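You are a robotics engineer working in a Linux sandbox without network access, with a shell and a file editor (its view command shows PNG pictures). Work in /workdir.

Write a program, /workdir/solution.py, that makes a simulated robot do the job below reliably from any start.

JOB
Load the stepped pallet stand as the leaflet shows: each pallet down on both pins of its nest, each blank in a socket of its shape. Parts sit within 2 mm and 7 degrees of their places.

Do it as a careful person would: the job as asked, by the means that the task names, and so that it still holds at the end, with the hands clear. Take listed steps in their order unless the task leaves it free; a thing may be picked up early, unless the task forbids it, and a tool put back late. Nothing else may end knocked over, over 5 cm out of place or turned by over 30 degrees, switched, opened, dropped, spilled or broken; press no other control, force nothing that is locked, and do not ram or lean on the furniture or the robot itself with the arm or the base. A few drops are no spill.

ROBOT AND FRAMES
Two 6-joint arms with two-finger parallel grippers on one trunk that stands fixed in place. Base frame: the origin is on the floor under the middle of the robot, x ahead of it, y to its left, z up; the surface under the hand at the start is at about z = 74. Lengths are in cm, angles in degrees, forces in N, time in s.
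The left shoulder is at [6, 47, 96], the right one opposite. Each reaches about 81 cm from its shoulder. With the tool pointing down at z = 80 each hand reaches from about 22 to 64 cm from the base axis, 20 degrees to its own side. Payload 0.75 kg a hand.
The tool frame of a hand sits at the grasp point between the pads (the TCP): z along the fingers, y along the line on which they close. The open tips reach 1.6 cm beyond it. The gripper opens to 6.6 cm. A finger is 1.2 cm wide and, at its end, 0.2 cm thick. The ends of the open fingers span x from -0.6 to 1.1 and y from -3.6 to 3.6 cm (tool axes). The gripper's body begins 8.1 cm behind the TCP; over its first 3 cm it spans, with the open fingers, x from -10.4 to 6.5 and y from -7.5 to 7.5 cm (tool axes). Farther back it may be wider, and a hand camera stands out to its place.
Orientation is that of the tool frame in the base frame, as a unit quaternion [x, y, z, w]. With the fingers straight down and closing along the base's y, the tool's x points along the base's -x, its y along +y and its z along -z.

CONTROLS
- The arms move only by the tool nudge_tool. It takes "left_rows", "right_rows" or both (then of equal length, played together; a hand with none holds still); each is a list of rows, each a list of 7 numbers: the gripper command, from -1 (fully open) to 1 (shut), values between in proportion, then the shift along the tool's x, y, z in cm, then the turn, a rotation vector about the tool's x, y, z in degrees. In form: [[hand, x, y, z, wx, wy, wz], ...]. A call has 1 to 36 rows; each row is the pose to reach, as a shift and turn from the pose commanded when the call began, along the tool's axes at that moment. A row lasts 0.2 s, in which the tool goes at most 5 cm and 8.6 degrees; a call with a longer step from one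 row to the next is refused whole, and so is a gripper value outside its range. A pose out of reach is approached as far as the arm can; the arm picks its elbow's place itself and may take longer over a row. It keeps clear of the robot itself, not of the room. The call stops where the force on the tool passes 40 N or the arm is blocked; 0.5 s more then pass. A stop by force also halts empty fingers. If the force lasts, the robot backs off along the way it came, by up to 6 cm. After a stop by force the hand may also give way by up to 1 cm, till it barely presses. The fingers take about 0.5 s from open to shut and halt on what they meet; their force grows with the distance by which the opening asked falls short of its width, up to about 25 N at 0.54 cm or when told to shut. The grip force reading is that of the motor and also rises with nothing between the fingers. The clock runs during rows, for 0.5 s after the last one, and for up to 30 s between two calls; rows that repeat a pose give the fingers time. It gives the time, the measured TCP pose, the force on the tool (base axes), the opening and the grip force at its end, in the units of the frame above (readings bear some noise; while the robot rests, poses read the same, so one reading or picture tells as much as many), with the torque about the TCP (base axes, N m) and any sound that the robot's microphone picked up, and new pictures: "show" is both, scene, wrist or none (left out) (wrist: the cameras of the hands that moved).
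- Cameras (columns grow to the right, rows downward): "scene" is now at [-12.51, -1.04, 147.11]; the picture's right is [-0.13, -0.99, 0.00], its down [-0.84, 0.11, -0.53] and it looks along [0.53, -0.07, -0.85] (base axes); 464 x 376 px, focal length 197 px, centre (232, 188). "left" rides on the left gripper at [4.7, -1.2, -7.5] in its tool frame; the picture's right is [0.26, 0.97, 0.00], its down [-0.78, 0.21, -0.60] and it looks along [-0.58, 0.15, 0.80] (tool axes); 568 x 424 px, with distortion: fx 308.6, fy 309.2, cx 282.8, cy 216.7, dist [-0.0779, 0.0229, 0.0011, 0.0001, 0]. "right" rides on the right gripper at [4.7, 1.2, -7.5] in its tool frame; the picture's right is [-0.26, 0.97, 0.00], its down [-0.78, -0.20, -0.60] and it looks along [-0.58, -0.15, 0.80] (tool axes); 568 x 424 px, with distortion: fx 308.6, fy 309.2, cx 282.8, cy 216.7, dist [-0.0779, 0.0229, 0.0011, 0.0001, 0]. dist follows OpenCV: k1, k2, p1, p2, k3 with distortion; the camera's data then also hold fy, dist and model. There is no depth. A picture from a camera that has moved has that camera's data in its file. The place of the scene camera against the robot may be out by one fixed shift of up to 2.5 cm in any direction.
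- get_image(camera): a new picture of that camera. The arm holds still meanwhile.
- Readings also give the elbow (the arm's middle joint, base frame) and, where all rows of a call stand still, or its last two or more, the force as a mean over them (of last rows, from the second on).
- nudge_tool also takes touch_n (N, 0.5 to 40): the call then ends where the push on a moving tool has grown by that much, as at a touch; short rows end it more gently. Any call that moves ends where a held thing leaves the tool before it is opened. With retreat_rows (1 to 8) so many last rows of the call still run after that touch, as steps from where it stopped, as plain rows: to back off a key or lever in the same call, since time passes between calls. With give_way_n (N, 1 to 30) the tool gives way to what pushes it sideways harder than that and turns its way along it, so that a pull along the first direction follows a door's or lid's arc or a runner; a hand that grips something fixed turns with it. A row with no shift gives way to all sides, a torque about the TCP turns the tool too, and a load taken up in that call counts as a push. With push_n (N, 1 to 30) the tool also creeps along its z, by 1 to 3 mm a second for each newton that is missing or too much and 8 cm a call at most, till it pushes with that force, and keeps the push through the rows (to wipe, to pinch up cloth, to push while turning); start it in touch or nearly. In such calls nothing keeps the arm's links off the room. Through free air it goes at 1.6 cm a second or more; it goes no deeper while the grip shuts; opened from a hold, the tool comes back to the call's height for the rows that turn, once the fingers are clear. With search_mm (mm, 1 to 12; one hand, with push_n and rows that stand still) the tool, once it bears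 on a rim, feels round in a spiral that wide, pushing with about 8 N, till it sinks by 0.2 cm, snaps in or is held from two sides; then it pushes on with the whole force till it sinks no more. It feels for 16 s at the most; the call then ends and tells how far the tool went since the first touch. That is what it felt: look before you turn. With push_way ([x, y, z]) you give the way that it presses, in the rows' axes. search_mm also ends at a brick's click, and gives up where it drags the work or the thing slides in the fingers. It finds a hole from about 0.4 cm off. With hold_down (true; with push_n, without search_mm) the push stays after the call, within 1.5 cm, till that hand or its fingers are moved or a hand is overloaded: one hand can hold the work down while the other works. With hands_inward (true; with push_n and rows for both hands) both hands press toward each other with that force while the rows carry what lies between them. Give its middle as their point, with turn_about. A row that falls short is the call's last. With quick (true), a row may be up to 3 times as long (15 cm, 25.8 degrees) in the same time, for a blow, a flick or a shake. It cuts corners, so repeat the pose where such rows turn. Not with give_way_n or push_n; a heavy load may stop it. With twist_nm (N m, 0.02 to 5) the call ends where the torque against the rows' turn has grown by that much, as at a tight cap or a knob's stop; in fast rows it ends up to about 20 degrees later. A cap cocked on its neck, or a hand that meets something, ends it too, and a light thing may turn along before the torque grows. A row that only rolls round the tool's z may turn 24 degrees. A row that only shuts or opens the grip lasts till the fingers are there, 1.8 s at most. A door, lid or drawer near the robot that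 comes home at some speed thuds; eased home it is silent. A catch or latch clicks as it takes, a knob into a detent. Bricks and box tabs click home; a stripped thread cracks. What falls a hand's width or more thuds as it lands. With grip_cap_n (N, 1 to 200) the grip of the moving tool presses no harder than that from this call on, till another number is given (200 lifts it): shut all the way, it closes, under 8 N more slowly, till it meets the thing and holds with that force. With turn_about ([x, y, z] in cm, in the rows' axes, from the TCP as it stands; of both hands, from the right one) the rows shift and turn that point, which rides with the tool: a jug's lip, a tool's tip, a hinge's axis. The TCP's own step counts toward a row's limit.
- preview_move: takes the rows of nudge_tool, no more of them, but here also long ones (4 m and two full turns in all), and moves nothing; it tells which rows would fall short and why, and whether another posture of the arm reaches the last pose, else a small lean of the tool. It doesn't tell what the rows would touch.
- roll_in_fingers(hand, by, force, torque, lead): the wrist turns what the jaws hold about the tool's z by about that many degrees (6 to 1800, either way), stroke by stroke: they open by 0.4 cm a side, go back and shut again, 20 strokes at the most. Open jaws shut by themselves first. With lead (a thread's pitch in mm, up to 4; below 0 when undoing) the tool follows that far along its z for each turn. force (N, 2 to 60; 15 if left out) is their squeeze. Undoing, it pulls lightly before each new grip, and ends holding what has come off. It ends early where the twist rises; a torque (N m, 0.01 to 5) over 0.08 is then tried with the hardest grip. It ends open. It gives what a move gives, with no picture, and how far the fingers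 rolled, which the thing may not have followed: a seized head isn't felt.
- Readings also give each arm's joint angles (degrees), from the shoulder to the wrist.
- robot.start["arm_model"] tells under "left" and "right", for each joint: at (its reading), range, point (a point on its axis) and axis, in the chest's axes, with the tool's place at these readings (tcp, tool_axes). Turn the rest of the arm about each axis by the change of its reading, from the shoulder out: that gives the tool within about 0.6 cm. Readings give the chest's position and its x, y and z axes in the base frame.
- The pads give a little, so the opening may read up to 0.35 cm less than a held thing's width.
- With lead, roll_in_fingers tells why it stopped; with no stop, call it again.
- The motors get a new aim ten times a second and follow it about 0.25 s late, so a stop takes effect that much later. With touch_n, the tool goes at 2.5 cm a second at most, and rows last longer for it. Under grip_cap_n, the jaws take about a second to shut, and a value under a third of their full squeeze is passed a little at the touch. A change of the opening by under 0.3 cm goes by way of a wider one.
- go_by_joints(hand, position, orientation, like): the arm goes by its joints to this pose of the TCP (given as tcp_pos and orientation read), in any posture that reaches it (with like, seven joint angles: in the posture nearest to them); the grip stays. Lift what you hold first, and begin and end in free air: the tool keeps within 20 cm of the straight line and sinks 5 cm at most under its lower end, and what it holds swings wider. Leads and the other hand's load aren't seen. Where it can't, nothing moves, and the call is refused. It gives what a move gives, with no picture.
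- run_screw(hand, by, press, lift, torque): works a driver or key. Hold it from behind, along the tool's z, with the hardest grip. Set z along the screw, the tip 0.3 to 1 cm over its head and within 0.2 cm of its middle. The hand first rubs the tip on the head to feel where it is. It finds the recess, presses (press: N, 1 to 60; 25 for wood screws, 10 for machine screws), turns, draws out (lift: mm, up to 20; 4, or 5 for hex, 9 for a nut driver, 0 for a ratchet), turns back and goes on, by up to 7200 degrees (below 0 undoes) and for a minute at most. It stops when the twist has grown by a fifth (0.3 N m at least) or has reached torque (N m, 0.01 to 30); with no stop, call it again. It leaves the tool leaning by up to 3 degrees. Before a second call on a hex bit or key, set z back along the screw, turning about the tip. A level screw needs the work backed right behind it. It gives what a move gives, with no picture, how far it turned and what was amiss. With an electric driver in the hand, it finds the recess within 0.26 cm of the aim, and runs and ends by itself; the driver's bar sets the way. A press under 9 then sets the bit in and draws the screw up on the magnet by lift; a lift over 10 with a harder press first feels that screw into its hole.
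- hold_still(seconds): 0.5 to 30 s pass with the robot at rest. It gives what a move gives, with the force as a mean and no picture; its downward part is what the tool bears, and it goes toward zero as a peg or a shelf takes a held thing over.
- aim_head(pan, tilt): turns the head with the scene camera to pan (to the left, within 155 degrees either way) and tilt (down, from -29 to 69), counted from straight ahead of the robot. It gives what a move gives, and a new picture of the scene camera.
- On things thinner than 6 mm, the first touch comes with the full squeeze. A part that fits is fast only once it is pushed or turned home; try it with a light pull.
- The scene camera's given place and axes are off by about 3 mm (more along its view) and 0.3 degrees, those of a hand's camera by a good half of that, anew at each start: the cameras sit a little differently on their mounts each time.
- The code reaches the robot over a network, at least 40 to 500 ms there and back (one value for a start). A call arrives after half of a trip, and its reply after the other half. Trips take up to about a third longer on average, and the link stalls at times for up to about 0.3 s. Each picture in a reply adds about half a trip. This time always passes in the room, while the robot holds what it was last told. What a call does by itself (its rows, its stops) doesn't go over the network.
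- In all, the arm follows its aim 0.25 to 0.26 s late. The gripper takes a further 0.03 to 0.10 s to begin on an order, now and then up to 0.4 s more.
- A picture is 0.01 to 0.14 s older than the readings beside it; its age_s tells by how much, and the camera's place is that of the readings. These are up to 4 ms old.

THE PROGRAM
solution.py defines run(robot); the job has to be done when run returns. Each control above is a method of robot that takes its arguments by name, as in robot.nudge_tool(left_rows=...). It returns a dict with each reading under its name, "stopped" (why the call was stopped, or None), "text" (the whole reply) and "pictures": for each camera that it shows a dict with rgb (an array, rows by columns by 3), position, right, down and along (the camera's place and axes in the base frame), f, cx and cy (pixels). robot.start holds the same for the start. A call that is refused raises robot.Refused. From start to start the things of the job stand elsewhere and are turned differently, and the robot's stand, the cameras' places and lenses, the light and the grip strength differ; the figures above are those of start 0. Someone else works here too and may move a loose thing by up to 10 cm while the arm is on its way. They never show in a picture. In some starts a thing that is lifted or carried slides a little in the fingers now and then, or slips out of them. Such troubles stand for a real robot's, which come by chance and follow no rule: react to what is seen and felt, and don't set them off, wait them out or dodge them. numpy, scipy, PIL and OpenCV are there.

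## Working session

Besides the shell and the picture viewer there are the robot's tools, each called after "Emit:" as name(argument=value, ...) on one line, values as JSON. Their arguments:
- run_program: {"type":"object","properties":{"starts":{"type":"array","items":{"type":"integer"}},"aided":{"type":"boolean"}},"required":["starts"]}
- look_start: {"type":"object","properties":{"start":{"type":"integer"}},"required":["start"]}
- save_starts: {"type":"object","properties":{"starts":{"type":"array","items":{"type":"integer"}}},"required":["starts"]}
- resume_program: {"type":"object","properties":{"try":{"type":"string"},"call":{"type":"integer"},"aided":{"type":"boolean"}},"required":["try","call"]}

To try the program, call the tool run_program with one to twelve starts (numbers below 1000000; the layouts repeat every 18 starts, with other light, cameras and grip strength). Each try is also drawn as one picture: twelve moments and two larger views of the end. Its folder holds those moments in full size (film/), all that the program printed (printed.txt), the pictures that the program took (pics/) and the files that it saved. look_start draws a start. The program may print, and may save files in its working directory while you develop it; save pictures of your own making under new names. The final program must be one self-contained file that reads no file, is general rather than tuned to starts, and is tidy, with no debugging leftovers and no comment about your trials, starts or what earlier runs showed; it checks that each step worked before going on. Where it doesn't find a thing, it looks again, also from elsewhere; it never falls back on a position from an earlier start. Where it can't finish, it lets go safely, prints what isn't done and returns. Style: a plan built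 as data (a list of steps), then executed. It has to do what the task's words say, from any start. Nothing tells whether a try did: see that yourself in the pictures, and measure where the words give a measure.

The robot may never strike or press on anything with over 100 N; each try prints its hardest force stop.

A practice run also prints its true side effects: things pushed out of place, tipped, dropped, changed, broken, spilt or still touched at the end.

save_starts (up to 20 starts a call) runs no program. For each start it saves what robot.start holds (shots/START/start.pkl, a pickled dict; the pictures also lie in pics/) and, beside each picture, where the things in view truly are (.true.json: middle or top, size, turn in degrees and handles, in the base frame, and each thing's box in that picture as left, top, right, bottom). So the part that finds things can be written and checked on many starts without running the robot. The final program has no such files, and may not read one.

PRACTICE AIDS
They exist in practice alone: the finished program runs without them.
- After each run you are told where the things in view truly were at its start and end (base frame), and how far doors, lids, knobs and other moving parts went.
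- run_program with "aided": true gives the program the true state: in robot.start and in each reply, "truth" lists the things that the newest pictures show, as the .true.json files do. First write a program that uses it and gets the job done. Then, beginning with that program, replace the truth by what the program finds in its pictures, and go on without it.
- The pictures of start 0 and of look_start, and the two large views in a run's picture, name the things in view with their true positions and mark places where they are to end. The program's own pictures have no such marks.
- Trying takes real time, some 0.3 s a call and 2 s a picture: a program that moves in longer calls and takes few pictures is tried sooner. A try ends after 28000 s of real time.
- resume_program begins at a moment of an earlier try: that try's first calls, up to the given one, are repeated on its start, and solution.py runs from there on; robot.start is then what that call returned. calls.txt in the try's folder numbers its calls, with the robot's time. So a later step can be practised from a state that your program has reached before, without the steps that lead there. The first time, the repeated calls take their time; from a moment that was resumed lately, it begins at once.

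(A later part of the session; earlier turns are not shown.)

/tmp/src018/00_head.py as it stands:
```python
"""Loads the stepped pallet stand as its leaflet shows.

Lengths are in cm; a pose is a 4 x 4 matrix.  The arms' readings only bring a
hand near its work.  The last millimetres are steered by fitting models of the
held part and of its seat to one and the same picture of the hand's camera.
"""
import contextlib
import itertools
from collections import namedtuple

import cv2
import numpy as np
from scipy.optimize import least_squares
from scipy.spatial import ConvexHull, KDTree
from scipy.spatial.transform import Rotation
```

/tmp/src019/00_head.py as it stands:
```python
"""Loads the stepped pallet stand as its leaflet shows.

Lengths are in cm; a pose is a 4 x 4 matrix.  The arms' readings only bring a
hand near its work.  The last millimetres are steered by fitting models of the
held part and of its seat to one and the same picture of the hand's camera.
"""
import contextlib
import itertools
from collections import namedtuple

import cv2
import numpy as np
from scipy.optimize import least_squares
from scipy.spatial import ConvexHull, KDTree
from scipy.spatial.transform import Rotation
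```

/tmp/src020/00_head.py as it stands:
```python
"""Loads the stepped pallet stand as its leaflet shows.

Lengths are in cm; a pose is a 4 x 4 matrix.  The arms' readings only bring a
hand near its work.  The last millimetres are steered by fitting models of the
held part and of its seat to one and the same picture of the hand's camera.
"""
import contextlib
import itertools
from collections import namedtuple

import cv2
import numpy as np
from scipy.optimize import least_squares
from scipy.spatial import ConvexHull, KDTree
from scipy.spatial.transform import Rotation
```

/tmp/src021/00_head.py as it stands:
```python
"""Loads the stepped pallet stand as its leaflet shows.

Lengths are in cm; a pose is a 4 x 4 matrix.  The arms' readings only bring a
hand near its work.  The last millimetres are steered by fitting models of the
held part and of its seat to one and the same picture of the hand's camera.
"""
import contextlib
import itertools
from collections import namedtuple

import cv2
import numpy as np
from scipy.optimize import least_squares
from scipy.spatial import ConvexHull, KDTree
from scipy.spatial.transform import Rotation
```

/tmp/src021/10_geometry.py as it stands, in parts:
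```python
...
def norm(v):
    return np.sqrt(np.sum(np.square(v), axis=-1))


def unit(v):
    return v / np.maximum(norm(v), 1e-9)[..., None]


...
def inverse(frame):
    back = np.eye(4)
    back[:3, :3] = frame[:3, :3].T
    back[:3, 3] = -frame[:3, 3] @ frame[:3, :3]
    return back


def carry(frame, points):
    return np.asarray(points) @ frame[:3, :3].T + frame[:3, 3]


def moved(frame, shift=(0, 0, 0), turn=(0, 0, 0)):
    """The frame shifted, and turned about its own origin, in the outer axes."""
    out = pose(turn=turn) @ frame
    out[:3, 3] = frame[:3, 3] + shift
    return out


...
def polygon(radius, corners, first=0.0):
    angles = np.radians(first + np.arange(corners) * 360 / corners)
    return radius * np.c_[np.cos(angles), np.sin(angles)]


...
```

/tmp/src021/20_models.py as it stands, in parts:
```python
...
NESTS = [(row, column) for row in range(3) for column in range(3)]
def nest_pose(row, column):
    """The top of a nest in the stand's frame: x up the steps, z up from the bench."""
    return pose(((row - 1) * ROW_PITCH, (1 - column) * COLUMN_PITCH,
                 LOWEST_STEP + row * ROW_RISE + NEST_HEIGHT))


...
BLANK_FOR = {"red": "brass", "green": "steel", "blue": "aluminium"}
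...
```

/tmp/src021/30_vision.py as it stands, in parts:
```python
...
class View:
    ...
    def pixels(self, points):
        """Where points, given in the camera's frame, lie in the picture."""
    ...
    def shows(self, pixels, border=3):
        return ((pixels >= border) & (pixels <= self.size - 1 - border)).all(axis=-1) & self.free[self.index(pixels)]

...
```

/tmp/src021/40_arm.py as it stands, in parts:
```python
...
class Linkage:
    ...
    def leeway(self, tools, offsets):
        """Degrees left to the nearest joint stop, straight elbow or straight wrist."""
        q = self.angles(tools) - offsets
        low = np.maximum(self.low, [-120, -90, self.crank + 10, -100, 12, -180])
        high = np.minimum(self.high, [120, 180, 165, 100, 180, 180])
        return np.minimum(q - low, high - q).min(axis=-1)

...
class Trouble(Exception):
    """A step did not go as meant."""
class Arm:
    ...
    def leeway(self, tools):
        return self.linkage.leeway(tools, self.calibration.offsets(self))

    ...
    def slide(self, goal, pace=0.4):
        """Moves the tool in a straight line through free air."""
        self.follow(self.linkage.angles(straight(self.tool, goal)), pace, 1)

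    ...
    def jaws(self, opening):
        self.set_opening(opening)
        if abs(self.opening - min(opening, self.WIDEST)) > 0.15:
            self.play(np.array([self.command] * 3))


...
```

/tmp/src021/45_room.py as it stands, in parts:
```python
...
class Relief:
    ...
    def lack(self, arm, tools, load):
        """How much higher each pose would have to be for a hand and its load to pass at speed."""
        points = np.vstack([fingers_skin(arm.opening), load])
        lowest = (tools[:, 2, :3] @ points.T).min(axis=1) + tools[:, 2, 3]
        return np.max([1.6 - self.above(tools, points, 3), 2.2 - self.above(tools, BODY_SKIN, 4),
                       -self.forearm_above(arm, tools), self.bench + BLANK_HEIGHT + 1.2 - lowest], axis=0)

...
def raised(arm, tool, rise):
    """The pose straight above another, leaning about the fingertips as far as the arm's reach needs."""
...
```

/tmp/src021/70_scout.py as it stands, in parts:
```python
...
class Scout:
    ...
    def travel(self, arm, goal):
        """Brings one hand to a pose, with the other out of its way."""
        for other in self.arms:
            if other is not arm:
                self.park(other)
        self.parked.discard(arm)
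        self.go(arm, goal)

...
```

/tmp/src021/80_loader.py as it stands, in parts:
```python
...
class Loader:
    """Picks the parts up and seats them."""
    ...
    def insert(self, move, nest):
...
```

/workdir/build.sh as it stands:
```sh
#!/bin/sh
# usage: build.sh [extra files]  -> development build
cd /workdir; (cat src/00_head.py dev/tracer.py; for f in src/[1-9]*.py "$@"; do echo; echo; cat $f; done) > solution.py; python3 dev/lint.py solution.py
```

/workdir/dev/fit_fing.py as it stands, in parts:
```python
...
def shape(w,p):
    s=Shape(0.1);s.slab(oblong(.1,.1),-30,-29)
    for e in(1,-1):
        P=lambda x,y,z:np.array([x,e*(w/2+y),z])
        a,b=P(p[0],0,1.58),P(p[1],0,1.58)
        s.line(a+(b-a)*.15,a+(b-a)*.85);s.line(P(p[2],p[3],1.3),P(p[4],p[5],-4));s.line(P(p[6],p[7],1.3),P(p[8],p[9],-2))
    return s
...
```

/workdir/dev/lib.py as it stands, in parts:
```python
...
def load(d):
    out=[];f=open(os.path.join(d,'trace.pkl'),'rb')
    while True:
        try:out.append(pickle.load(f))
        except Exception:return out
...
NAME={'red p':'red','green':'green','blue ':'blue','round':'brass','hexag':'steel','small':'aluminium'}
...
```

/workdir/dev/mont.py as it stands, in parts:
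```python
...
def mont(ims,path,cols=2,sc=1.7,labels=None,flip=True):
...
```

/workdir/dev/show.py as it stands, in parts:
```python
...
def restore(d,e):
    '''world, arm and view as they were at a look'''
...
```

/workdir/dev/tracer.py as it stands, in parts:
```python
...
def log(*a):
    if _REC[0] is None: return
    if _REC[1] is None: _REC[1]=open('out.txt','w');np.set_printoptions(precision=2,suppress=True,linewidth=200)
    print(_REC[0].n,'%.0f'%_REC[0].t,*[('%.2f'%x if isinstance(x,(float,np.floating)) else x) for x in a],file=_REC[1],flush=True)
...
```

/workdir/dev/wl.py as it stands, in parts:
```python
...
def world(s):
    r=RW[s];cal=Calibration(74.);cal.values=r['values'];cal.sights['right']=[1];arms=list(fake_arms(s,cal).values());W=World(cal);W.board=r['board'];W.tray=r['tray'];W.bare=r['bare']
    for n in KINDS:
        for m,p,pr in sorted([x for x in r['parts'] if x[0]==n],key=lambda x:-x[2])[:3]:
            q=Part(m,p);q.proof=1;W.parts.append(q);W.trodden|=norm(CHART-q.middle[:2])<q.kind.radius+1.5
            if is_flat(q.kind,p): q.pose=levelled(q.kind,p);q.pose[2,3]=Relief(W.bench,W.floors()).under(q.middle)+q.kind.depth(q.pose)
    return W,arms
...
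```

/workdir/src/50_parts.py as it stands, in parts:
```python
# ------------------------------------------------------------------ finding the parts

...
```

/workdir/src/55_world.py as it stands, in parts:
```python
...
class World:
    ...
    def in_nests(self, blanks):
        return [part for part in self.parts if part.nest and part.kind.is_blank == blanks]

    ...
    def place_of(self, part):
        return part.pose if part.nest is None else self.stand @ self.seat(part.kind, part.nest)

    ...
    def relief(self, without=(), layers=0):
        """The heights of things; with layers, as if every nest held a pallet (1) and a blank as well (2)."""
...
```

```bash
cd /workdir && export OMP_NUM_THREADS=1 OPENBLAS_NUM_THREADS=1 && python3 - <<'E'
import sys;sys.path.insert(0,'dev')
from lib import *
for d in sorted(glob.glob('runs/021_start*')+glob.glob('runs/019_start*')):
    M=[e for k,e in load(d) if k=='move' and e['side']=='right' and e['pace']>=.25]
    r=np.array([-(e['joints']-e['goal'])*e['drag'] for e in M])
    print(d[5:],len(M),'median',np.median(r,0),'sd',r.std(0))
E
grep -c "fingers met" runs/01[3-9]*/out.txt runs/021*/out.txt | grep -v ":0"; grep -h "shut" runs/019*/out.txt runs/021*/out.txt | sed 's/.*\[//; s/\]//' | awk '{print $3}' | sort -n | awk '{a[NR]=$1} END{print NR,a[1],a[2],a[3],a[4],a[5],a[int(NR*.05)],a[int(NR/2)],a[int(NR*.95)],a[NR]}'
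```

```text
019_start36 127 median [0.   0.04 0.03 0.04 0.1  0.02] sd [0.21 0.47 0.54 0.48 0.48 0.48]
019_start37 119 median [-0.02  0.02  0.06 -0.01  0.04  0.09] sd [0.2  0.41 0.5  0.45 0.41 0.43]
019_start38 116 median [ 0.01  0.04 -0.03  0.08  0.09  0.02] sd [0.18 0.45 0.46 0.45 0.33 0.41]
019_start40 150 median [0.03 0.02 0.06 0.08 0.01 0.02] sd [0.23 0.4  0.45 0.44 0.4  0.46]
019_start41 131 median [-0.01 -0.01  0.09 -0.01  0.    0.02] sd [0.21 0.54 0.68 0.53 0.49 0.53]
019_start44 148 median [-0.03  0.07  0.1  -0.    0.02 -0.  ] sd [0.18 0.5  0.58 0.48 0.4  0.48]
019_start48 118 median [-0.02  0.03  0.06 -0.03  0.11  0.1 ] sd [0.24 0.52 0.61 0.38 0.41 0.42]
019_start49 163 median [-0.03  0.04  0.07  0.06  0.08  0.07] sd [0.22 0.49 0.61 0.4  0.44 0.44]
019_start52 121 median [-0.04  0.01  0.1  -0.01  0.01 -0.01] sd [0.21 0.39 0.44 0.98 0.39 1.04]
019_start53 133 median [-0.    0.06  0.09 -0.08  0.15  0.07] sd [0.19 0.42 0.47 0.48 0.43 0.43]
021_start55 121 median [ 0.01 -0.03  0.08  0.    0.01  0.13] sd [0.21 0.39 0.42 0.36 0.36 0.39]
021_start56 128 median [-0.02  0.02 -0.04  0.01  0.11 -0.01] sd [0.21 0.5  0.6  0.44 0.48 0.46]
021_start58 128 median [0.02 0.05 0.12 0.04 0.09 0.05] sd [0.23 0.48 0.61 0.41 0.48 0.39]
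021_start60 132 median [0.03 0.03 0.15 0.04 0.09 0.05] sd [0.18 0.4  0.49 0.47 0.43 0.49]
021_start61 154 median [ 0.03 -0.01  0.05  0.03  0.03  0.11] sd [0.25 0.43 0.57 0.45 0.43 0.46]
021_start63 148 median [-0.04  0.08  0.11  0.07  0.13  0.09] sd [0.19 0.49 0.59 0.42 0.42 0.35]
021_start64 115 median [-0.01  0.1   0.1  -0.    0.17  0.1 ] sd [0.17 0.44 0.6  0.48 0.44 0.49]
021_start65 233 median [ 0.01  0.03 -0.03  0.04  0.04  0.05] sd [0.54 0.57 0.88 0.54 0.58 0.55]
021_start67 148 median [-0.05  0.03  0.06  0.02  0.11  0.03] sd [0.24 0.5  0.64 0.43 0.51 0.39]
021_start68 117 median [-0.03  0.06 -0.08  0.03  0.01  0.19] sd [0.2  0.58 0.76 0.46 0.55 0.45]
runs/016_start15/out.txt:1
runs/017_start33/out.txt:1
runs/021_start58/out.txt:1
481 -0.36 -0.33 -0.32 -0.3 -0.3 -0.2 0.03 0.24 0.4
```

```bash
cd /workdir && cat > dev/exp13.py <<'E'
# practice only: lets some pallets go a little over the loaded part of the stand; pallets only
_insert,_plan,_D=Loader.insert,plan,{'rng':None}
def _dinsert(s,move,nest):
    if _D['rng'] is None: _D['rng']=np.random.default_rng(int(s.scout.robot.start['pictures']['scene']['rgb'].sum()))
    rng=_D['rng'];arm,part=move.arm,move.arm.load;done=s.world.in_nests(False)
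    if (part.name,nest) in _D or len(done)<3 or rng.random()>.6: _D[part.name,nest]=1;return _insert(s,move,nest)
    _D[part.name,nest]=1;tool=move.goal@move.grasp.tool;R=s.world.relief();load=carry(arm.hold,part.kind.shape.points[::8])
    for _ in range(30):
        spot=s.world.place_of(done[rng.integers(len(done))])[:3,3]+np.r_[rng.uniform(-5,2),rng.uniform(-5,5),0]
        goal=moved(tool,spot-move.goal[:3,3]+rng.uniform(4,6)*Z,rng.uniform(-70,70)*Z)
        if abs(carry(inverse(s.world.stand),spot)[1])<12 and arm.leeway(goal)>5 and R.lack(arm,goal[None],load)[0]<=0: break
    else: return _insert(s,move,nest)
    s.scout.travel(arm,goal);log('INJECTED',part.name,nest,spot)
    arm.load=None;arm.jaws(6.6);arm.slide(raised(arm,arm.tool,3));arm.load=part;arm.jaws(0);raise Trouble('injected, still held')
Loader.insert=_dinsert
def plan(scout,loader):
    def soft(st):
        def f(*a):
            try: st.action(*a)
            except loader.faults as e: log('FAILED',st.what,e)
        return st._replace(action=f)
    return [soft(st) if st.what.startswith('seat') else st for st in _plan(scout,loader) if 'blank' not in st.what]
E
./build.sh dev/exp13.py; cp -r src /tmp/src023
```

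```text
attr? suppress 2297
attr? random 2324
attr? query 1297
attr? format_exc 2312
attr? integers 2327
attr? format_exc 2023
unused: ['terms', 'yaw_of', 'truth']
```

Emit:
run_program(starts=[72,73,74,76,78,80,83,87], aided=true)

```text
start 72: the program ran to its end; ended at 584 s after 268 calls; force stops 0; side effects: none; picture: runs/024_start72/film.png
truly, at the start (base frame, cm): blue pallet middle [28.8, -2.8, 75.2], turned -103.0 degrees; red pallet middle [26.7, -13.5, 75.2], turned -78.0 degrees; round brass blank middle [60.7, -56.0, 75.7], turned 29.0 degrees; green pallet middle [30.7, 10.7, 75.2], turned -89.0 degrees; hexagon steel blank middle [57.4, -74.6, 75.7], turned 29.0 degrees; green pallet middle [42.5, 16.5, 75.2], turned -153.0 degrees; hexagon steel blank middle [41.2, -66.5, 76.1], turned -78.0 degrees; blue pallet middle [43.0, 2.3, 75.2], turned -72.0 degrees; small aluminium block middle [39.8, -86.0, 75.7], turned 153.0 degrees; red pallet middle [44.0, -12.0, 75.2], turned 144.0 degrees; round brass blank middle [61.6, -43.8, 75.7], turned 109.0 degrees; red pallet middle [65.3, -30.2, 75.2], turned -15.0 degrees; round brass blank middle [30.1, -84.6, 75.7], turned 149.0 degrees; green pallet middle [53.2, 7.2, 75.2], turned -107.0 degrees; hexagon steel blank middle [25.0, -48.6, 75.7], turned 175.0 degrees; blue pallet middle [60.1, -6.2, 75.2], turned 153.0 degrees
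truly, at the end (base frame, cm): blue pallet middle [50.7, -45.0, 84.8], turned 90.0 degrees; small aluminium block middle [68.4, -58.8, 75.7], turned 47.0 degrees; red pallet middle [50.7, -25.0, 84.8], turned -90.0 degrees; round brass blank middle [60.7, -56.0, 75.7], turned 29.0 degrees; green pallet middle [50.7, -35.0, 84.8], turned -90.0 degrees; hexagon steel blank middle [57.4, -74.6, 75.7], turned 29.0 degrees; green pallet middle [42.5, -25.0, 81.8], turned 90.0 degrees; hexagon steel blank middle [41.2, -66.5, 76.1], turned -78.0 degrees; blue pallet middle [42.5, -35.0, 81.8], turned 90.0 degrees; small aluminium block middle [39.8, -86.0, 75.7], turned 153.0 degrees; red pallet middle [42.5, -45.0, 81.8], turned 90.0 degrees; round brass blank middle [61.6, -43.8, 75.7], turned 109.0 degrees; red pallet middle [34.3, -35.0, 78.8], turned -90.0 degrees; round brass blank middle [30.1, -84.6, 75.7], turned 149.0 degrees; green pallet middle [34.3, -45.0, 78.8], turned 90.0 degrees; hexagon steel blank middle [25.0, -48.6, 75.7], turned 175.0 degrees
The stand is loaded.

start 73: the program ran to its end; ended at 1740 s after 674 calls; force stops 0; side effects: none; picture: runs/024_start73/film.png
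truly, at the start (base frame, cm): blue pallet middle [35.1, -8.4, 75.2], turned -113.0 degrees; small aluminium block middle [56.6, -38.8, 75.7], turned -161.0 degrees; red pallet middle [36.0, -19.9, 75.2], turned 154.0 degrees; round brass blank middle [35.1, -58.5, 75.7], turned -14.0 degrees; green pallet middle [27.0, 4.8, 75.2], turned -4.0 degrees; hexagon steel blank middle [43.3, -76.5, 76.1], turned 167.0 degrees; green pallet middle [37.9, 4.7, 75.2], turned -137.0 degrees; hexagon steel blank middle [38.1, -75.0, 76.1], turned -156.0 degrees; blue pallet middle [47.5, 4.7, 75.2], turned 13.0 degrees; small aluminium block middle [34.5, -87.4, 75.7], turned -5.0 degrees; red pallet middle [44.9, -9.0, 75.2], turned 167.0 degrees; round brass blank middle [57.2, -56.9, 75.7], turned 114.0 degrees; red pallet middle [47.9, -18.0, 75.2], turned 75.0 degrees; round brass blank middle [55.6, -67.6, 75.7], turned 59.0 degrees; green pallet middle [23.6, -16.1, 75.2], turned -5.0 degrees; hexagon steel blank middle [38.0, -65.8, 76.1], turned 166.0 degrees
truly, at the end (base frame, cm): blue pallet middle [29.3, -30.0, 78.8], turned -90.0 degrees; small aluminium block middle [59.6, -40.4, 75.7], turned -128.0 degrees; red pallet middle [45.7, -30.0, 84.8], turned 90.0 degrees; round brass blank middle [35.1, -58.5, 75.7], turned -14.0 degrees; green pallet middle [37.5, -30.0, 81.8], turned -90.0 degrees; hexagon steel blank middle [43.3, -76.5, 76.1], turned 167.0 degrees; green pallet middle [45.7, -40.0, 84.8], turned -90.0 degrees; hexagon steel blank middle [38.1, -75.0, 76.1], turned -156.0 degrees; blue pallet middle [37.5, -40.0, 81.8], turned -90.0 degrees; small aluminium block middle [34.5, -87.4, 75.7], turned -5.0 degrees; red pallet middle [29.3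, -40.0, 78.8], turned -90.0 degrees; round brass blank middle [57.2, -57.2, 75.7], turned 122.0 degrees; red pallet middle [37.5, -50.0, 81.8], turned 90.0 degrees; round brass blank middle [55.6, -67.6, 75.7], turned 59.0 degrees; green pallet middle [29.3, -50.0, 78.8], turned 90.0 degrees; hexagon steel blank middle [38.0, -65.8, 76.1], turned 166.0 degrees
The stand is loaded.

start 74: the program ran to its end; ended at 817 s after 394 calls; force stops 0; side effects: none; picture: runs/024_start74/film.png
truly, at the start (base frame, cm): blue pallet middle [24.5, 13.0, 75.2], turned -103.0 degrees; small aluminium block middle [58.5, -19.8, 75.7], turned 126.0 degrees; red pallet middle [36.0, 7.8, 75.2], turned -103.0 degrees; round brass blank middle [29.3, -65.0, 75.7], turned -156.0 degrees; green pallet middle [28.3, 28.5, 75.2], turned 20.0 degrees; hexagon steel blank middle [56.0, -46.8, 75.7], turned 136.0 degrees; green pallet middle [54.1, 34.2, 75.2], turned -18.0 degrees; hexagon steel blank middle [20.9, -30.8, 75.7], turned 87.0 degrees; blue pallet middle [35.1, 18.2, 75.2], turned 4.0 degrees; small aluminium block middle [56.9, -29.4, 75.7], turned -173.0 degrees; red pallet middle [55.9, -11.2, 75.2], turned -132.0 degrees; round brass blank middle [41.7, -54.7, 76.1], turned -58.0 degrees; red pallet middle [53.5, 5.0, 75.2], turned 57.0 degrees; round brass blank middle [41.3, -32.8, 75.7], turned 29.0 degrees; green pallet middle [41.0, 29.1, 75.2], turned 123.0 degrees; hexagon steel blank middle [32.9, -42.0, 76.1], turned 7.0 degrees
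truly, at the end (base frame, cm): blue pallet middle [45.7, -25.0, 84.8], turned 90.0 degrees; small aluminium block middle [58.5, -19.8, 75.7], turned 126.0 degrees; red pallet middle [37.5, -25.0, 81.8], turned 90.0 degrees; round brass blank middle [29.3, -65.0, 75.7], turned -156.0 degrees; green pallet middle [29.3, -25.0, 78.8], turned -90.0 degrees; hexagon steel blank middle [56.0, -46.8, 75.7], turned 136.0 degrees; green pallet middle [37.5, -5.0, 81.8], turned 90.0 degrees; blue pallet middle [37.5, -15.0, 81.8], turned 90.0 degrees; red pallet middle [45.7, -5.0, 84.8], turned -90.0 degrees; round brass blank middle [41.7, -54.7, 76.1], turned -58.0 degrees; red pallet middle [29.3, -15.0, 78.8], turned 90.0 degrees; round brass blank middle [41.3, -32.8, 75.7], turned 29.0 degrees; green pallet middle [45.7, -15.0, 84.8], turned 90.0 degrees; hexagon steel blank middle [32.9, -42.0, 76.1], turned 7.0 degrees; blue pallet middle [29.3, -5.0, 78.8], turned -90.0 degrees; small aluminium block middle [52.0, -53.3, 75.7], turned 89.0 degrees
The stand is loaded.

start 76: the program ran to its end; ended at 3342 s after 1443 calls; force stops 6, the hardest at 51 N; side effects: none; picture: runs/024_start76/film.png
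truly, at the start (base frame, cm): blue pallet middle [29.0, 21.7, 75.2], turned -28.0 degrees; small aluminium block middle [42.4, -76.8, 75.7], turned -146.0 degrees; red pallet middle [22.2, -11.7, 75.2], turned -77.0 degrees; round brass blank middle [42.4, -68.9, 76.1], turned 138.0 degrees; green pallet middle [24.6, 0.9, 75.2], turned -174.0 degrees; hexagon steel blank middle [32.9, -49.2, 75.7], turned -138.0 degrees; green pallet middle [39.7, 12.0, 75.2], turned 59.0 degrees; hexagon steel blank middle [33.6, -82.7, 75.7], turned -47.0 degrees; blue pallet middle [37.6, -3.0, 75.2], turned 123.0 degrees; small aluminium block middle [38.5, -61.2, 76.1], turned 158.0 degrees; red pallet middle [35.8, -11.2, 75.2], turned 83.0 degrees; round brass blank middle [55.2, -40.1, 75.7], turned 106.0 degrees; red pallet middle [54.6, -10.9, 75.2], turned 137.0 degrees; round brass blank middle [36.1, -55.5, 76.1], turned -12.0 degrees; green pallet middle [50.4, 14.7, 75.2], turned 165.0 degrees; hexagon steel blank middle [57.2, -49.8, 75.7], turned -158.0 degrees
truly, at the end (base frame, cm): blue pallet middle [30.9, -0.6, 77.6], turned 22.0 degrees; small aluminium block middle [42.4, -76.8, 75.7], turned -146.0 degrees; red pallet middle [45.7, -20.0, 84.8], turned -90.0 degrees; round brass blank middle [42.4, -68.9, 76.1], turned 138.0 degrees; green pallet middle [45.7, -30.0, 84.8], turned 90.0 degrees; hexagon steel blank middle [32.9, -49.2, 75.7], turned -139.0 degrees; green pallet middle [29.3, -40.0, 78.8], turned -90.0 degrees; hexagon steel blank middle [33.6, -82.7, 75.7], turned -47.0 degrees; blue pallet middle [45.7, -40.0, 84.8], turned 90.0 degrees; small aluminium block middle [38.5, -61.2, 76.1], turned 158.0 degrees; red pallet middle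 [37.5, -40.0, 81.8], turned 90.0 degrees; round brass blank middle [55.2, -40.2, 75.7], turned 106.0 degrees; red pallet middle [29.3, -30.0, 78.8], turned -90.0 degrees; round brass blank middle [36.1, -55.5, 76.1], turned -12.0 degrees; green pallet middle [37.5, -20.0, 81.8], turned -90.0 degrees; hexagon steel blank middle [57.2, -49.8, 75.7], turned -158.0 degrees
The stand is loaded.

start 78: the program ran to its end; ended at 2555 s after 1013 calls; force stops 3, the hardest at 43 N; side effects: none; picture: runs/024_start78/film.png
truly, at the start (base frame, cm): blue pallet middle [23.0, 1.9, 75.2], turned 69.0 degrees; small aluminium block middle [53.9, -52.1, 75.7], turned 147.0 degrees; red pallet middle [21.8, -9.6, 75.2], turned -106.0 degrees; round brass blank middle [59.0, -52.5, 75.7], turned -114.0 degrees; green pallet middle [24.8, 18.6, 75.2], turned 167.0 degrees; hexagon steel blank middle [53.1, -74.9, 75.7], turned -25.0 degrees; green pallet middle [50.0, 15.5, 75.2], turned -62.0 degrees; blue pallet middle [52.4, 4.4, 75.2], turned 162.0 degrees; small aluminium block middle [42.6, -61.6, 76.1], turned -113.0 degrees; red pallet middle [35.3, -5.1, 75.2], turned 38.0 degrees; round brass blank middle [28.7, -61.7, 76.1], turned -112.0 degrees; red pallet middle [57.6, -21.9, 75.2], turned 58.0 degrees; green pallet middle [55.4, -8.4, 75.2], turned -164.0 degrees; hexagon steel blank middle [51.2, -69.6, 75.7], turned 104.0 degrees; blue pallet middle [39.8, 10.8, 75.2], turned 35.0 degrees; small aluminium block middle [33.9, -56.6, 76.1], turned -30.0 degrees
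truly, at the end (base frame, cm): blue pallet middle [45.7, -40.0, 84.8], turned -90.0 degrees; small aluminium block middle [53.9, -52.1, 75.7], turned 147.0 degrees; red pallet middle [37.5, -40.0, 81.8], turned 90.0 degrees; round brass blank middle [59.0, -52.5, 75.7], turned -114.0 degrees; green pallet middle [37.5, -20.0, 81.8], turned -90.0 degrees; hexagon steel blank middle [53.1, -74.9, 75.7], turned -25.0 degrees; green pallet middle [29.3, -40.0, 78.8], turned -90.0 degrees; hexagon steel blank middle [43.1, -46.6, 75.1], turned 82.0 degrees; blue pallet middle [37.5, -30.0, 81.8], turned -90.0 degrees; small aluminium block middle [42.6, -61.6, 76.1], turned -113.0 degrees; red pallet middle [45.7, -20.0, 84.8], turned -90.0 degrees; round brass blank middle [28.7, -61.7, 76.1], turned -112.0 degrees; red pallet middle [36.4, -24.9, 80.0], turned 86.0 degrees; round brass blank middle [29.2, -80.2, 75.7], turned 35.0 degrees; green pallet middle [45.7, -30.0, 84.8], turned 90.0 degrees; hexagon steel blank middle [51.2, -69.6, 75.7], turned 104.0 degrees
The stand is loaded.

start 80: the program ran to its end; ended at 696 s after 355 calls; force stops 0; side effects: none; picture: runs/024_start80/film.png
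truly, at the start (base frame, cm): blue pallet middle [30.7, -5.3, 75.2], turned -81.0 degrees; small aluminium block middle [57.9, -66.9, 75.7], turned -140.0 degrees; red pallet middle [28.5, -14.9, 75.2], turned -96.0 degrees; round brass blank middle [51.1, -65.3, 76.1], turned -134.0 degrees; green pallet middle [26.9, 2.9, 75.2], turned -113.0 degrees; hexagon steel blank middle [33.1, -68.7, 76.1], turned 115.0 degrees; green pallet middle [46.3, 13.3, 75.2], turned -176.0 degrees; hexagon steel blank middle [62.7, -37.6, 75.7], turned 65.0 degrees; blue pallet middle [46.7, -5.1, 75.2], turned -108.0 degrees; small aluminium block middle [31.2, -76.4, 76.1], turned 68.0 degrees; red pallet middle [38.4, -14.9, 75.2], turned -19.0 degrees; round brass blank middle [28.9, -67.5, 76.1], turned 145.0 degrees; red pallet middle [58.4, -13.4, 75.2], turned 52.0 degrees; round brass blank middle [42.1, -75.7, 76.1], turned -17.0 degrees; green pallet middle [55.9, 3.8, 75.2], turned 88.0 degrees; hexagon steel blank middle [47.3, -86.1, 75.7], turned -23.0 degrees
truly, at the end (base frame, cm): blue pallet middle [42.5, -35.0, 81.8], turned -90.0 degrees; small aluminium block middle [57.9, -66.9, 75.7], turned -140.0 degrees; red pallet middle [50.7, -25.0, 84.8], turned 90.0 degrees; round brass blank middle [51.1, -65.3, 76.1], turned -134.0 degrees; green pallet middle [50.7, -35.0, 84.8], turned 90.0 degrees; hexagon steel blank middle [33.1, -68.7, 76.1], turned 115.0 degrees; green pallet middle [42.5, -25.0, 81.8], turned 90.0 degrees; blue pallet middle [34.3, -25.0, 78.8], turned 90.0 degrees; small aluminium block middle [31.2, -76.4, 76.1], turned 68.0 degrees; red pallet middle [42.5, -45.0, 81.8], turned -90.0 degrees; round brass blank middle [28.9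, -67.5, 76.1], turned 145.0 degrees; red pallet middle [34.3, -35.0, 78.8], turned -90.0 degrees; round brass blank middle [42.1, -75.7, 76.1], turned -17.0 degrees; green pallet middle [34.3, -45.0, 78.8], turned 90.0 degrees; hexagon steel blank middle [47.3, -86.1, 75.7], turned -23.0 degrees; blue pallet middle [50.7, -45.0, 84.8], turned 89.0 degrees
The stand is loaded.

start 83: the program ran to its end; ended at 2303 s after 922 calls; force stops 0; side effects: nr pallet red1 on the floor; picture: runs/024_start83/film.png
truly, at the start (base frame, cm): blue pallet middle [52.0, -4.7, 75.2], turned -64.0 degrees; small aluminium block middle [62.8, -56.9, 75.7], turned 104.0 degrees; red pallet middle [36.7, -9.3, 75.2], turned -62.0 degrees; green pallet middle [46.6, 13.1, 75.2], turned 97.0 degrees; hexagon steel blank middle [35.3, -60.1, 76.1], turned 23.0 degrees; green pallet middle [61.5, 17.8, 75.2], turned 121.0 degrees; hexagon steel blank middle [67.4, -51.8, 75.7], turned -59.0 degrees; blue pallet middle [45.7, 3.8, 75.2], turned -92.0 degrees; small aluminium block middle [56.3, -69.8, 76.1], turned 42.0 degrees; red pallet middle [63.5, -4.0, 75.2], turned 65.0 degrees; round brass blank middle [53.3, -80.0, 75.7], turned -92.0 degrees; red pallet middle [67.6, -39.0, 75.2], turned 76.0 degrees; round brass blank middle [30.5, -39.6, 75.7], turned -82.0 degrees; green pallet middle [61.6, 6.4, 75.2], turned 7.0 degrees; blue pallet middle [36.1, 9.8, 75.2], turned 167.0 degrees
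truly, at the end (base frame, cm): blue pallet middle [47.5, -30.0, 81.8], turned -90.0 degrees; small aluminium block middle [62.8, -56.9, 75.7], turned 104.0 degrees; round brass blank middle [46.9, -46.9, 75.7], turned -145.0 degrees; green pallet middle [55.7, -30.0, 84.8], turned 90.0 degrees; hexagon steel blank middle [35.3, -60.1, 76.1], turned 23.0 degrees; green pallet middle [47.5, -20.0, 81.8], turned 90.0 degrees; hexagon steel blank middle [67.4, -51.8, 75.7], turned -59.0 degrees; blue pallet middle [39.3, -20.0, 78.8], turned -90.0 degrees; small aluminium block middle [56.3, -69.8, 76.1], turned 42.0 degrees; red pallet middle [47.5, -40.0, 81.8], turned 90.0 degrees; red pallet middle [55.7, -20.0, 84.8], turned -90.0 degrees; round brass blank middle [30.5, -39.6, 75.7], turned -82.0 degrees; green pallet middle [39.3, -40.0, 78.8], turned -90.0 degrees; hexagon steel blank middle [54.4, -47.6, 75.7], turned -81.0 degrees; blue pallet middle [55.7, -40.0, 84.8], turned -90.0 degrees; small aluminium block middle [48.2, -60.0, 76.1], turned -90.0 degrees
The stand is loaded.

start 87: the program ran to its end; ended at 2411 s after 935 calls; force stops 0; side effects: none; picture: runs/024_start87/film.png
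truly, at the start (base frame, cm): blue pallet middle [25.6, 18.2, 75.2], turned -98.0 degrees; small aluminium block middle [64.6, -22.5, 75.7], turned 64.0 degrees; red pallet middle [26.0, 6.8, 75.2], turned -80.0 degrees; round brass blank middle [42.4, -55.5, 76.1], turned 87.0 degrees; green pallet middle [40.5, 5.6, 75.2], turned -14.0 degrees; hexagon steel blank middle [44.9, -47.4, 76.1], turned -33.0 degrees; green pallet middle [33.0, 26.9, 75.2], turned -108.0 degrees; hexagon steel blank middle [24.8, -39.0, 76.1], turned 161.0 degrees; blue pallet middle [47.8, 15.9, 75.2], turned -80.0 degrees; red pallet middle [35.4, 35.6, 75.2], turned -73.0 degrees; round brass blank middle [43.4, -62.2, 75.7], turned -97.0 degrees; red pallet middle [51.0, 7.5, 75.2], turned 91.0 degrees; round brass blank middle [60.6, -47.3, 75.7], turned -124.0 degrees; green pallet middle [61.8, 7.2, 75.2], turned 129.0 degrees; hexagon steel blank middle [52.9, -54.1, 75.7], turned -23.0 degrees; blue pallet middle [58.8, 20.2, 75.2], turned -71.0 degrees
truly, at the end (base frame, cm): blue pallet middle [42.5, -15.0, 81.8], turned 90.0 degrees; small aluminium block middle [64.6, -22.5, 75.7], turned 64.0 degrees; red pallet middle [50.7, -5.0, 84.8], turned 90.0 degrees; round brass blank middle [42.4, -55.5, 76.1], turned 87.0 degrees; green pallet middle [50.7, -15.0, 84.8], turned -90.0 degrees; hexagon steel blank middle [44.9, -47.4, 76.1], turned -33.0 degrees; green pallet middle [42.5, -5.0, 81.8], turned 90.0 degrees; hexagon steel blank middle [24.8, -39.0, 76.1], turned 161.0 degrees; blue pallet middle [50.7, -25.0, 84.8], turned -90.0 degrees; red pallet middle [42.5, -25.0, 81.8], turned -90.0 degrees; round brass blank middle [43.4, -62.2, 75.7], turned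 -97.0 degrees; red pallet middle [34.3, -15.0, 78.8], turned -90.0 degrees; round brass blank middle [60.6, -47.3, 75.7], turned -124.0 degrees; green pallet middle [34.3, -25.0, 78.8], turned 90.0 degrees; hexagon steel blank middle [52.9, -54.1, 75.7], turned -23.0 degrees; blue pallet middle [34.3, -5.0, 78.8], turned -90.0 degrees
The stand is loaded.
```

```bash
cd /workdir; for s in 72 73 74 76 78 80 83 87; do echo "== $s"; grep -E "INJECT|TROUBLE|FAILED" runs/024_start$s/out.txt | grep -v "fingers are empty" | sed 's/TROUBLE //; s/the right arm stopped (stopped in row/STOP/; s/(right hand): the force on the tool passed its limit//; s/(the readings.*//; s/the part //; s/  */ /g' | cut -c1-70 | tr '\n' '|'; echo; done
```

```text
== 72

== 73
147 356 INJECTED red (1, 2) [ 45.83 -39.49 83.51]|183 420 INJECTED blue (1, 1) [ 43.12 -51.33 83.5 ]|535 1327 no blue pallet can be taken |642 1668 INJECTED blue (0, 0) [ 36.29 -31.67 80.48]|
== 74
167 374 INJECTED red (1, 2) [ 41.96 -15.11 83.62]|
== 76
119 246 INJECTED red (1, 2) [ 41.36 -34.6 83.56]|193 423 INJECTED blue (1, 1) [ 44.22 -27.71 83.58]|224 485 cannot be lined up with its seat |255 537 cannot be lined up with its seat |286 587 cannot be lined up with its seat |334 666 cannot be lined up with its seat |365 716 cannot be lined up with its seat |435 832 STOP 3 at 44 N |506 940 does not go down into its seat |558 1024 STOP 5 at 42 N |630 1156 STOP 6 at 46 N |701 1266 does not go down into its seat |773 1391 does not go down into its seat |826 1476 STOP 6 at 47 N |897 1602 STOP 7 at 51 N |935 1679 does not sit right |1185 2698 STOP 6 at 40 N |1185 2698 FAILED seat the pallet of nest B-2 STOP 6 at 40 N |1220 2789 INJECTED green (1, 0) [ 45.58 -25.3 83.64]|1276 2922 INJECTED green (0, 2) [ 41.75 -33.92 83.63]|1340 3127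 INJECTED red (0, 1) [ 47.16 -22.34 83.6 ]|
== 78
132 254 INJECTED red (1, 2) [ 43.65 -28.55 83.65]|177 340 INJECTED blue (1, 1) [ 46.78 -39.37 83.66]|508 1279 STOP 8 at 43 N |539 1334 STOP 8 at 42 N |573 1393 STOP 7 at 40 N |706 1630 no red pallet can be taken |708 1637 no red pallet can be taken |710 1644 no red pallet can be taken |712 1651 no red pallet can be taken |712 1651 FAILED seat the pallet of nest A-2 no red pallet can be taken|821 1997 no blue pallet can be taken |931 2395 INJECTED blue (0, 0) [ 45.85 -38.18 83.78]|
== 80
140 276 INJECTED red (1, 2) [ 48.31 -44.25 83.43]|278 530 INJECTED red (0, 1) [ 38.06 -40.75 80.54]|317 616 INJECTED blue (0, 0) [ 49.89 -39.8 83.49]|
== 83
92 212 is not where it was |184 369 INJECTED red (1, 2) [ 51.98 -35.39 83.5 ]|563 1275 no red pallet can be taken |672 1582 no red pallet can be taken |784 1904 no red pallet can be taken |896 2249 no red pallet can be taken |896 2249 FAILED seat the pallet of nest A-2 no red pallet can be taken|
== 87
174 376 INJECTED red (1, 2) [ 50.5 -22.76 83.57]|212 472 is not where it was |263 599 INJECTED green (1, 0) [ 40.44 -10.51 80.54]|349 802 INJECTED red (0, 1) [50.63 -4.52 83.53]|609 1558 no red pallet can be taken |712 1854 no red pallet can be taken |814 2154 no red pallet can be taken |
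```

```bash
cd /workdir && export OMP_NUM_THREADS=1 OPENBLAS_NUM_THREADS=1; awk '$1>=193 && $1<=232' runs/024_start76/out.txt | grep -v " look " | cut -c1-150 | sed 's/  */ /g'; python3 dev/show.py 024_start76 198,200,202,206,208,210,216,222 4 0.68
```

```text
193 423 INJECTED blue (1, 1) [ 44.22 -27.71 83.58]
196 428 TROUBLE the right arm stopped (its fingers are empty) 
197 430 LOST blue [ 44.09 -27.5 93.72]
202 443 PICK blue (1, 1) right [54.44 2.75 75.5 ] cost 31.29 slop 0 width 3.58 opening 5.38 lean 45.48
204 452 hover [-0.04 -0.07 0.02 -0.83 0.15 -0.4 ] 0.41 0.41
206 456 close [ 0.05 0.09 -0.08 1.12 -0.04 0.56] 0.71 412
208 459 shut 3.55 [ 0.07 -0.08 -0.1 -0.02 0.47 -0.23]
210 461 hold 0.70 328 [-0.08 0.06 0.05 -0.49 -0.52 0.29] 3.55
210 461 PUT True [ 37.43 -30.56 80.59] cost 13.98 opening 4.38 lean 45.00
212 467 hold 0.69 326 [-0.07 0.05 0.05 -0.53 -0.23 0.4 ] 3.55
212 467 sight [ 0.06 -0.21 -3.61] [-1.05 0. 0.19] [1.8, -0.1, 4.2]
214 470 hold 0.70 327 [-0.07 0.05 0.05 -0.5 -0.26 0.39] 3.55
214 470 sight [-0.5 0.46 -2.45] [-0.2 1.04 0.78] [1.2, -5.9, 9.2]
216 472 hold 0.70 327 [-0.07 0.05 0.05 -0.45 -0.3 0.42] 3.55
216 472 sight [-0.49 0.47 -2.35] [-0.77 1.15 1.55] [-1.5, -5.8, 8.2]
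218 474 hold 0.56 354 [-0.17 0.01 0.14 0.06 -3.63 -0.25] 3.55
218 474 SLID 0.56 0.70 354 359 [-0.29 0.01 0.11 0.84 -7.23 -0.31]
218 474 sight [-0.56 0.47 -1.98] [-7.01 1.97 1.44] [-8.2, -11.4, 12.8]
220 478 hold 0.68 358 [-0.29 0.01 0.12 0.92 -7.02 -0.24] 3.55
220 478 slid? 0.68 0.68 358 358 [-0.28 0.01 0.12 0.88 -6.99 -0.24]
220 478 sight [-0.6 0.58 -2.11] [0.14 0.79 1.01] [-3.3, -11.5, 7.2]
222 480 hold 0.37 363 [-0.25 0. 0.08 0.51 -7.94 0.64] 3.52
222 480 SLID 0.37 0.68 363 385 [ -0.54 0. 0.06 2.3 -18.99 0.51]
222 480 sight [-0.52 0.49 -1.64] [-11.46 0.78 3.1 ] [2.2, -17.2, 16.8]
224 485 hold 0.70 385 [ -0.53 0. 0.06 2.3 -18.64 0.35] 3.52
224 485 slid? 0.70 0.70 385 384 [ -0.53 0. 0.06 2.25 -18.55 0.33]
224 485 sight [-0.33 0.59 -1.99] [0.19 0.64 1.03] [2.9, -19.1, 7.9]
224 485 TROUBLE the part cannot be lined up with its seat 
227 489 hold 0.71 385 [ -0.53 0. 0.06 2.18 -18.59 0.38] 3.52
227 489 slid? 0.71 0.70 385 383 [ -0.53 0.01 0.06 2.13 -18.39 0.37]
227 489 PUT False [29. 1.5 73.99] cost 1.01 opening 5.38 lean 26.55
229 494 hold 0.65 403 [ -0.46 0.03 0.34 0.84 -20. 0.06] 3.52
229 494 SLID 0.65 0.71 403 407 [ -0.47 0.03 0.35 0.49 -20.97 -0.08]
230 498 lowered 0.75
```

View /tmp/m.png

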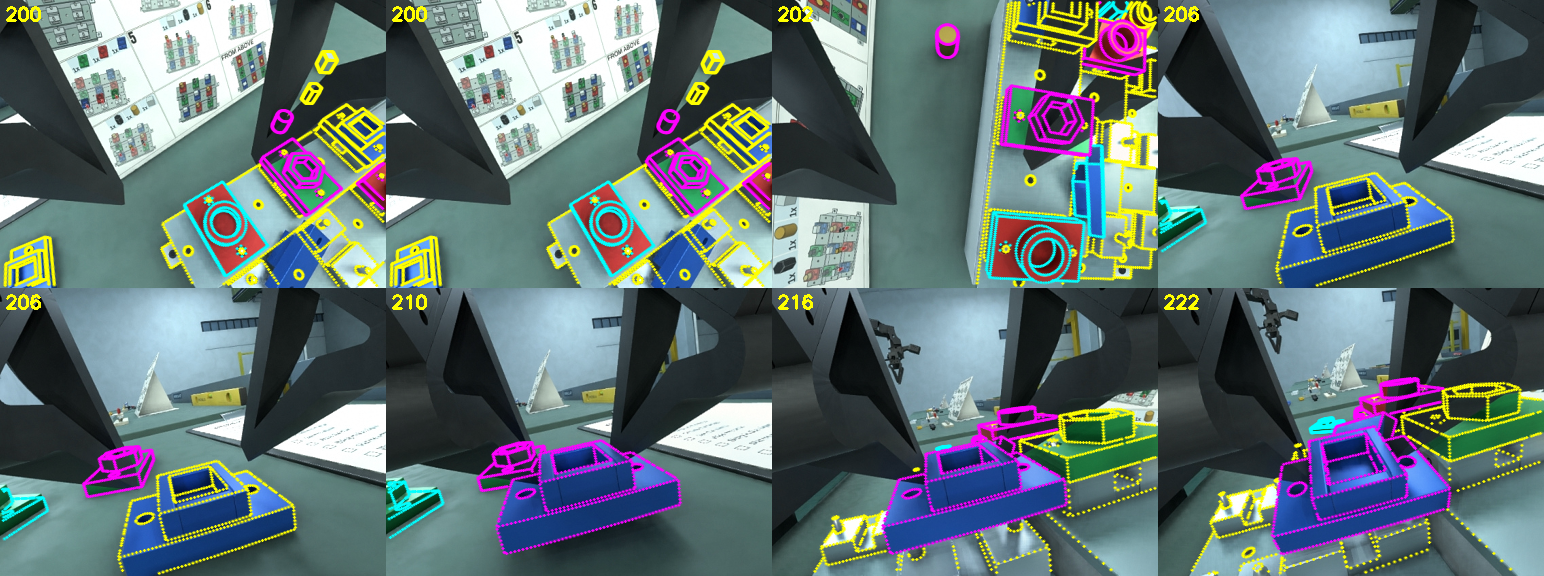

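```bash
cd /workdir && export OMP_NUM_THREADS=1 OPENBLAS_NUM_THREADS=1; cat > dev/st0.py <<'E'
from show import *
# for each odd resting place of a pallet in some runs: the best picture, and for how many calls it lay there
ims=[];lab=[];OUT=[]
for d in sorted(glob.glob('runs/%s_start*'%sys.argv[1])):
    T=load(d);P={};TR={}
    for k,e in T:
        if k=='call' and e['reply'].get('pictures'): P[e['n']]=e['reply']['pictures'];TR[e['n']]=e['reply'].get('truth')
    cases=[]
    for k,e in T:
        if k!='look' or e['load'] or not TR.get(e['n']) or e['board'] is None: continue
        S=np.array([round((e['stand'][0,3]-2.5)/5)*5+2.5,round(e['stand'][1,3]/5)*5,74.])
        for t in TR[e['n']]:
            n=NAME.get(t['name'][:5])
            if n not in BLANK_FOR: continue
            m=np.array(t['centre'])-S;tilt=t.get('tilt',0)
            if norm(np.array([nest_pose(*q)[:3,3]+1.2*Z for q in NESTS])-m).min()<.5 or (abs(m[2]-1.2)<.1 and tilt<5): continue
            c=next((c for c in cases if c['name']==n and norm(c['m']-m)<1),None)
            if c is None: c=dict(name=n,m=m,tilt=tilt,ns=[],best=(0,));cases.append(c)
            c['ns'].append(e['n']);w=carry(e['stand'],m);q=carry(inverse(e['camera']),w);E={**e,'pic':P[e['n']][e['side']]}
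            sc=unit(e['camera'][:3,3]-w)[2]/norm(q)
            if q[2]>3 and sc>c['best'][0]:
                W,a,v=restore(d,E);px=v.pixels(q)
                if v.shows(px+polygon(2.5*309/q[2],8),3).all(): c['best']=(sc,E,v,px,q[2])
    for c in cases:
        if c['ns'][-1]-c['ns'][0]<int(sys.argv[2]): continue
        print(d[14:],c['name'],c['m'],c['tilt'],c['ns'][0],c['ns'][-1])
        if c['best'][0]:
            _,e,v,px,z=c['best'];r=9*309/z;ims.append(cv2.warpAffine(v.rgb,np.c_[np.eye(2)*150/r,150-px*150/r],(300,300),flags=cv2.INTER_CUBIC));lab.append(f"{d[14:]}:{e['n']}")
mont(ims,'/tmp/m.png',5,1,lab)
E
python3 dev/st0.py 024 25
```

```text
73 red [ 8.  26.9  2. ] 22 102 141
73 red [ 17.7 -10.8   1.2] 180 154 397
73 blue [  6.5 -11.2  13.2] 0 190 637
76 red [ -8.8 -19.4   2.5] 11 126 1334
76 blue [2.  5.2 7.6] 130 200 1158
76 blue [-0.2  0.   8.8] 14 935 1418
76 blue [-6.6 29.4  3.6] 90 1194 1442
76 green [ 0.5 -5.7  8.4] 40 1283 1308
78 red [-0.7  3.7  6.8] 144 139 467
78 blue [ 9.5 -8.9 13.2] 0 184 926
78 red [-1.   4.6  6.2] 173 518 1012
83 red [ -5.5 -33.5   1.6] 0 66 152
83 red [-90.3  40.5 -72.8] 180 191 921
87 red [ 7.6 11.2 13.2] 0 356 860
```

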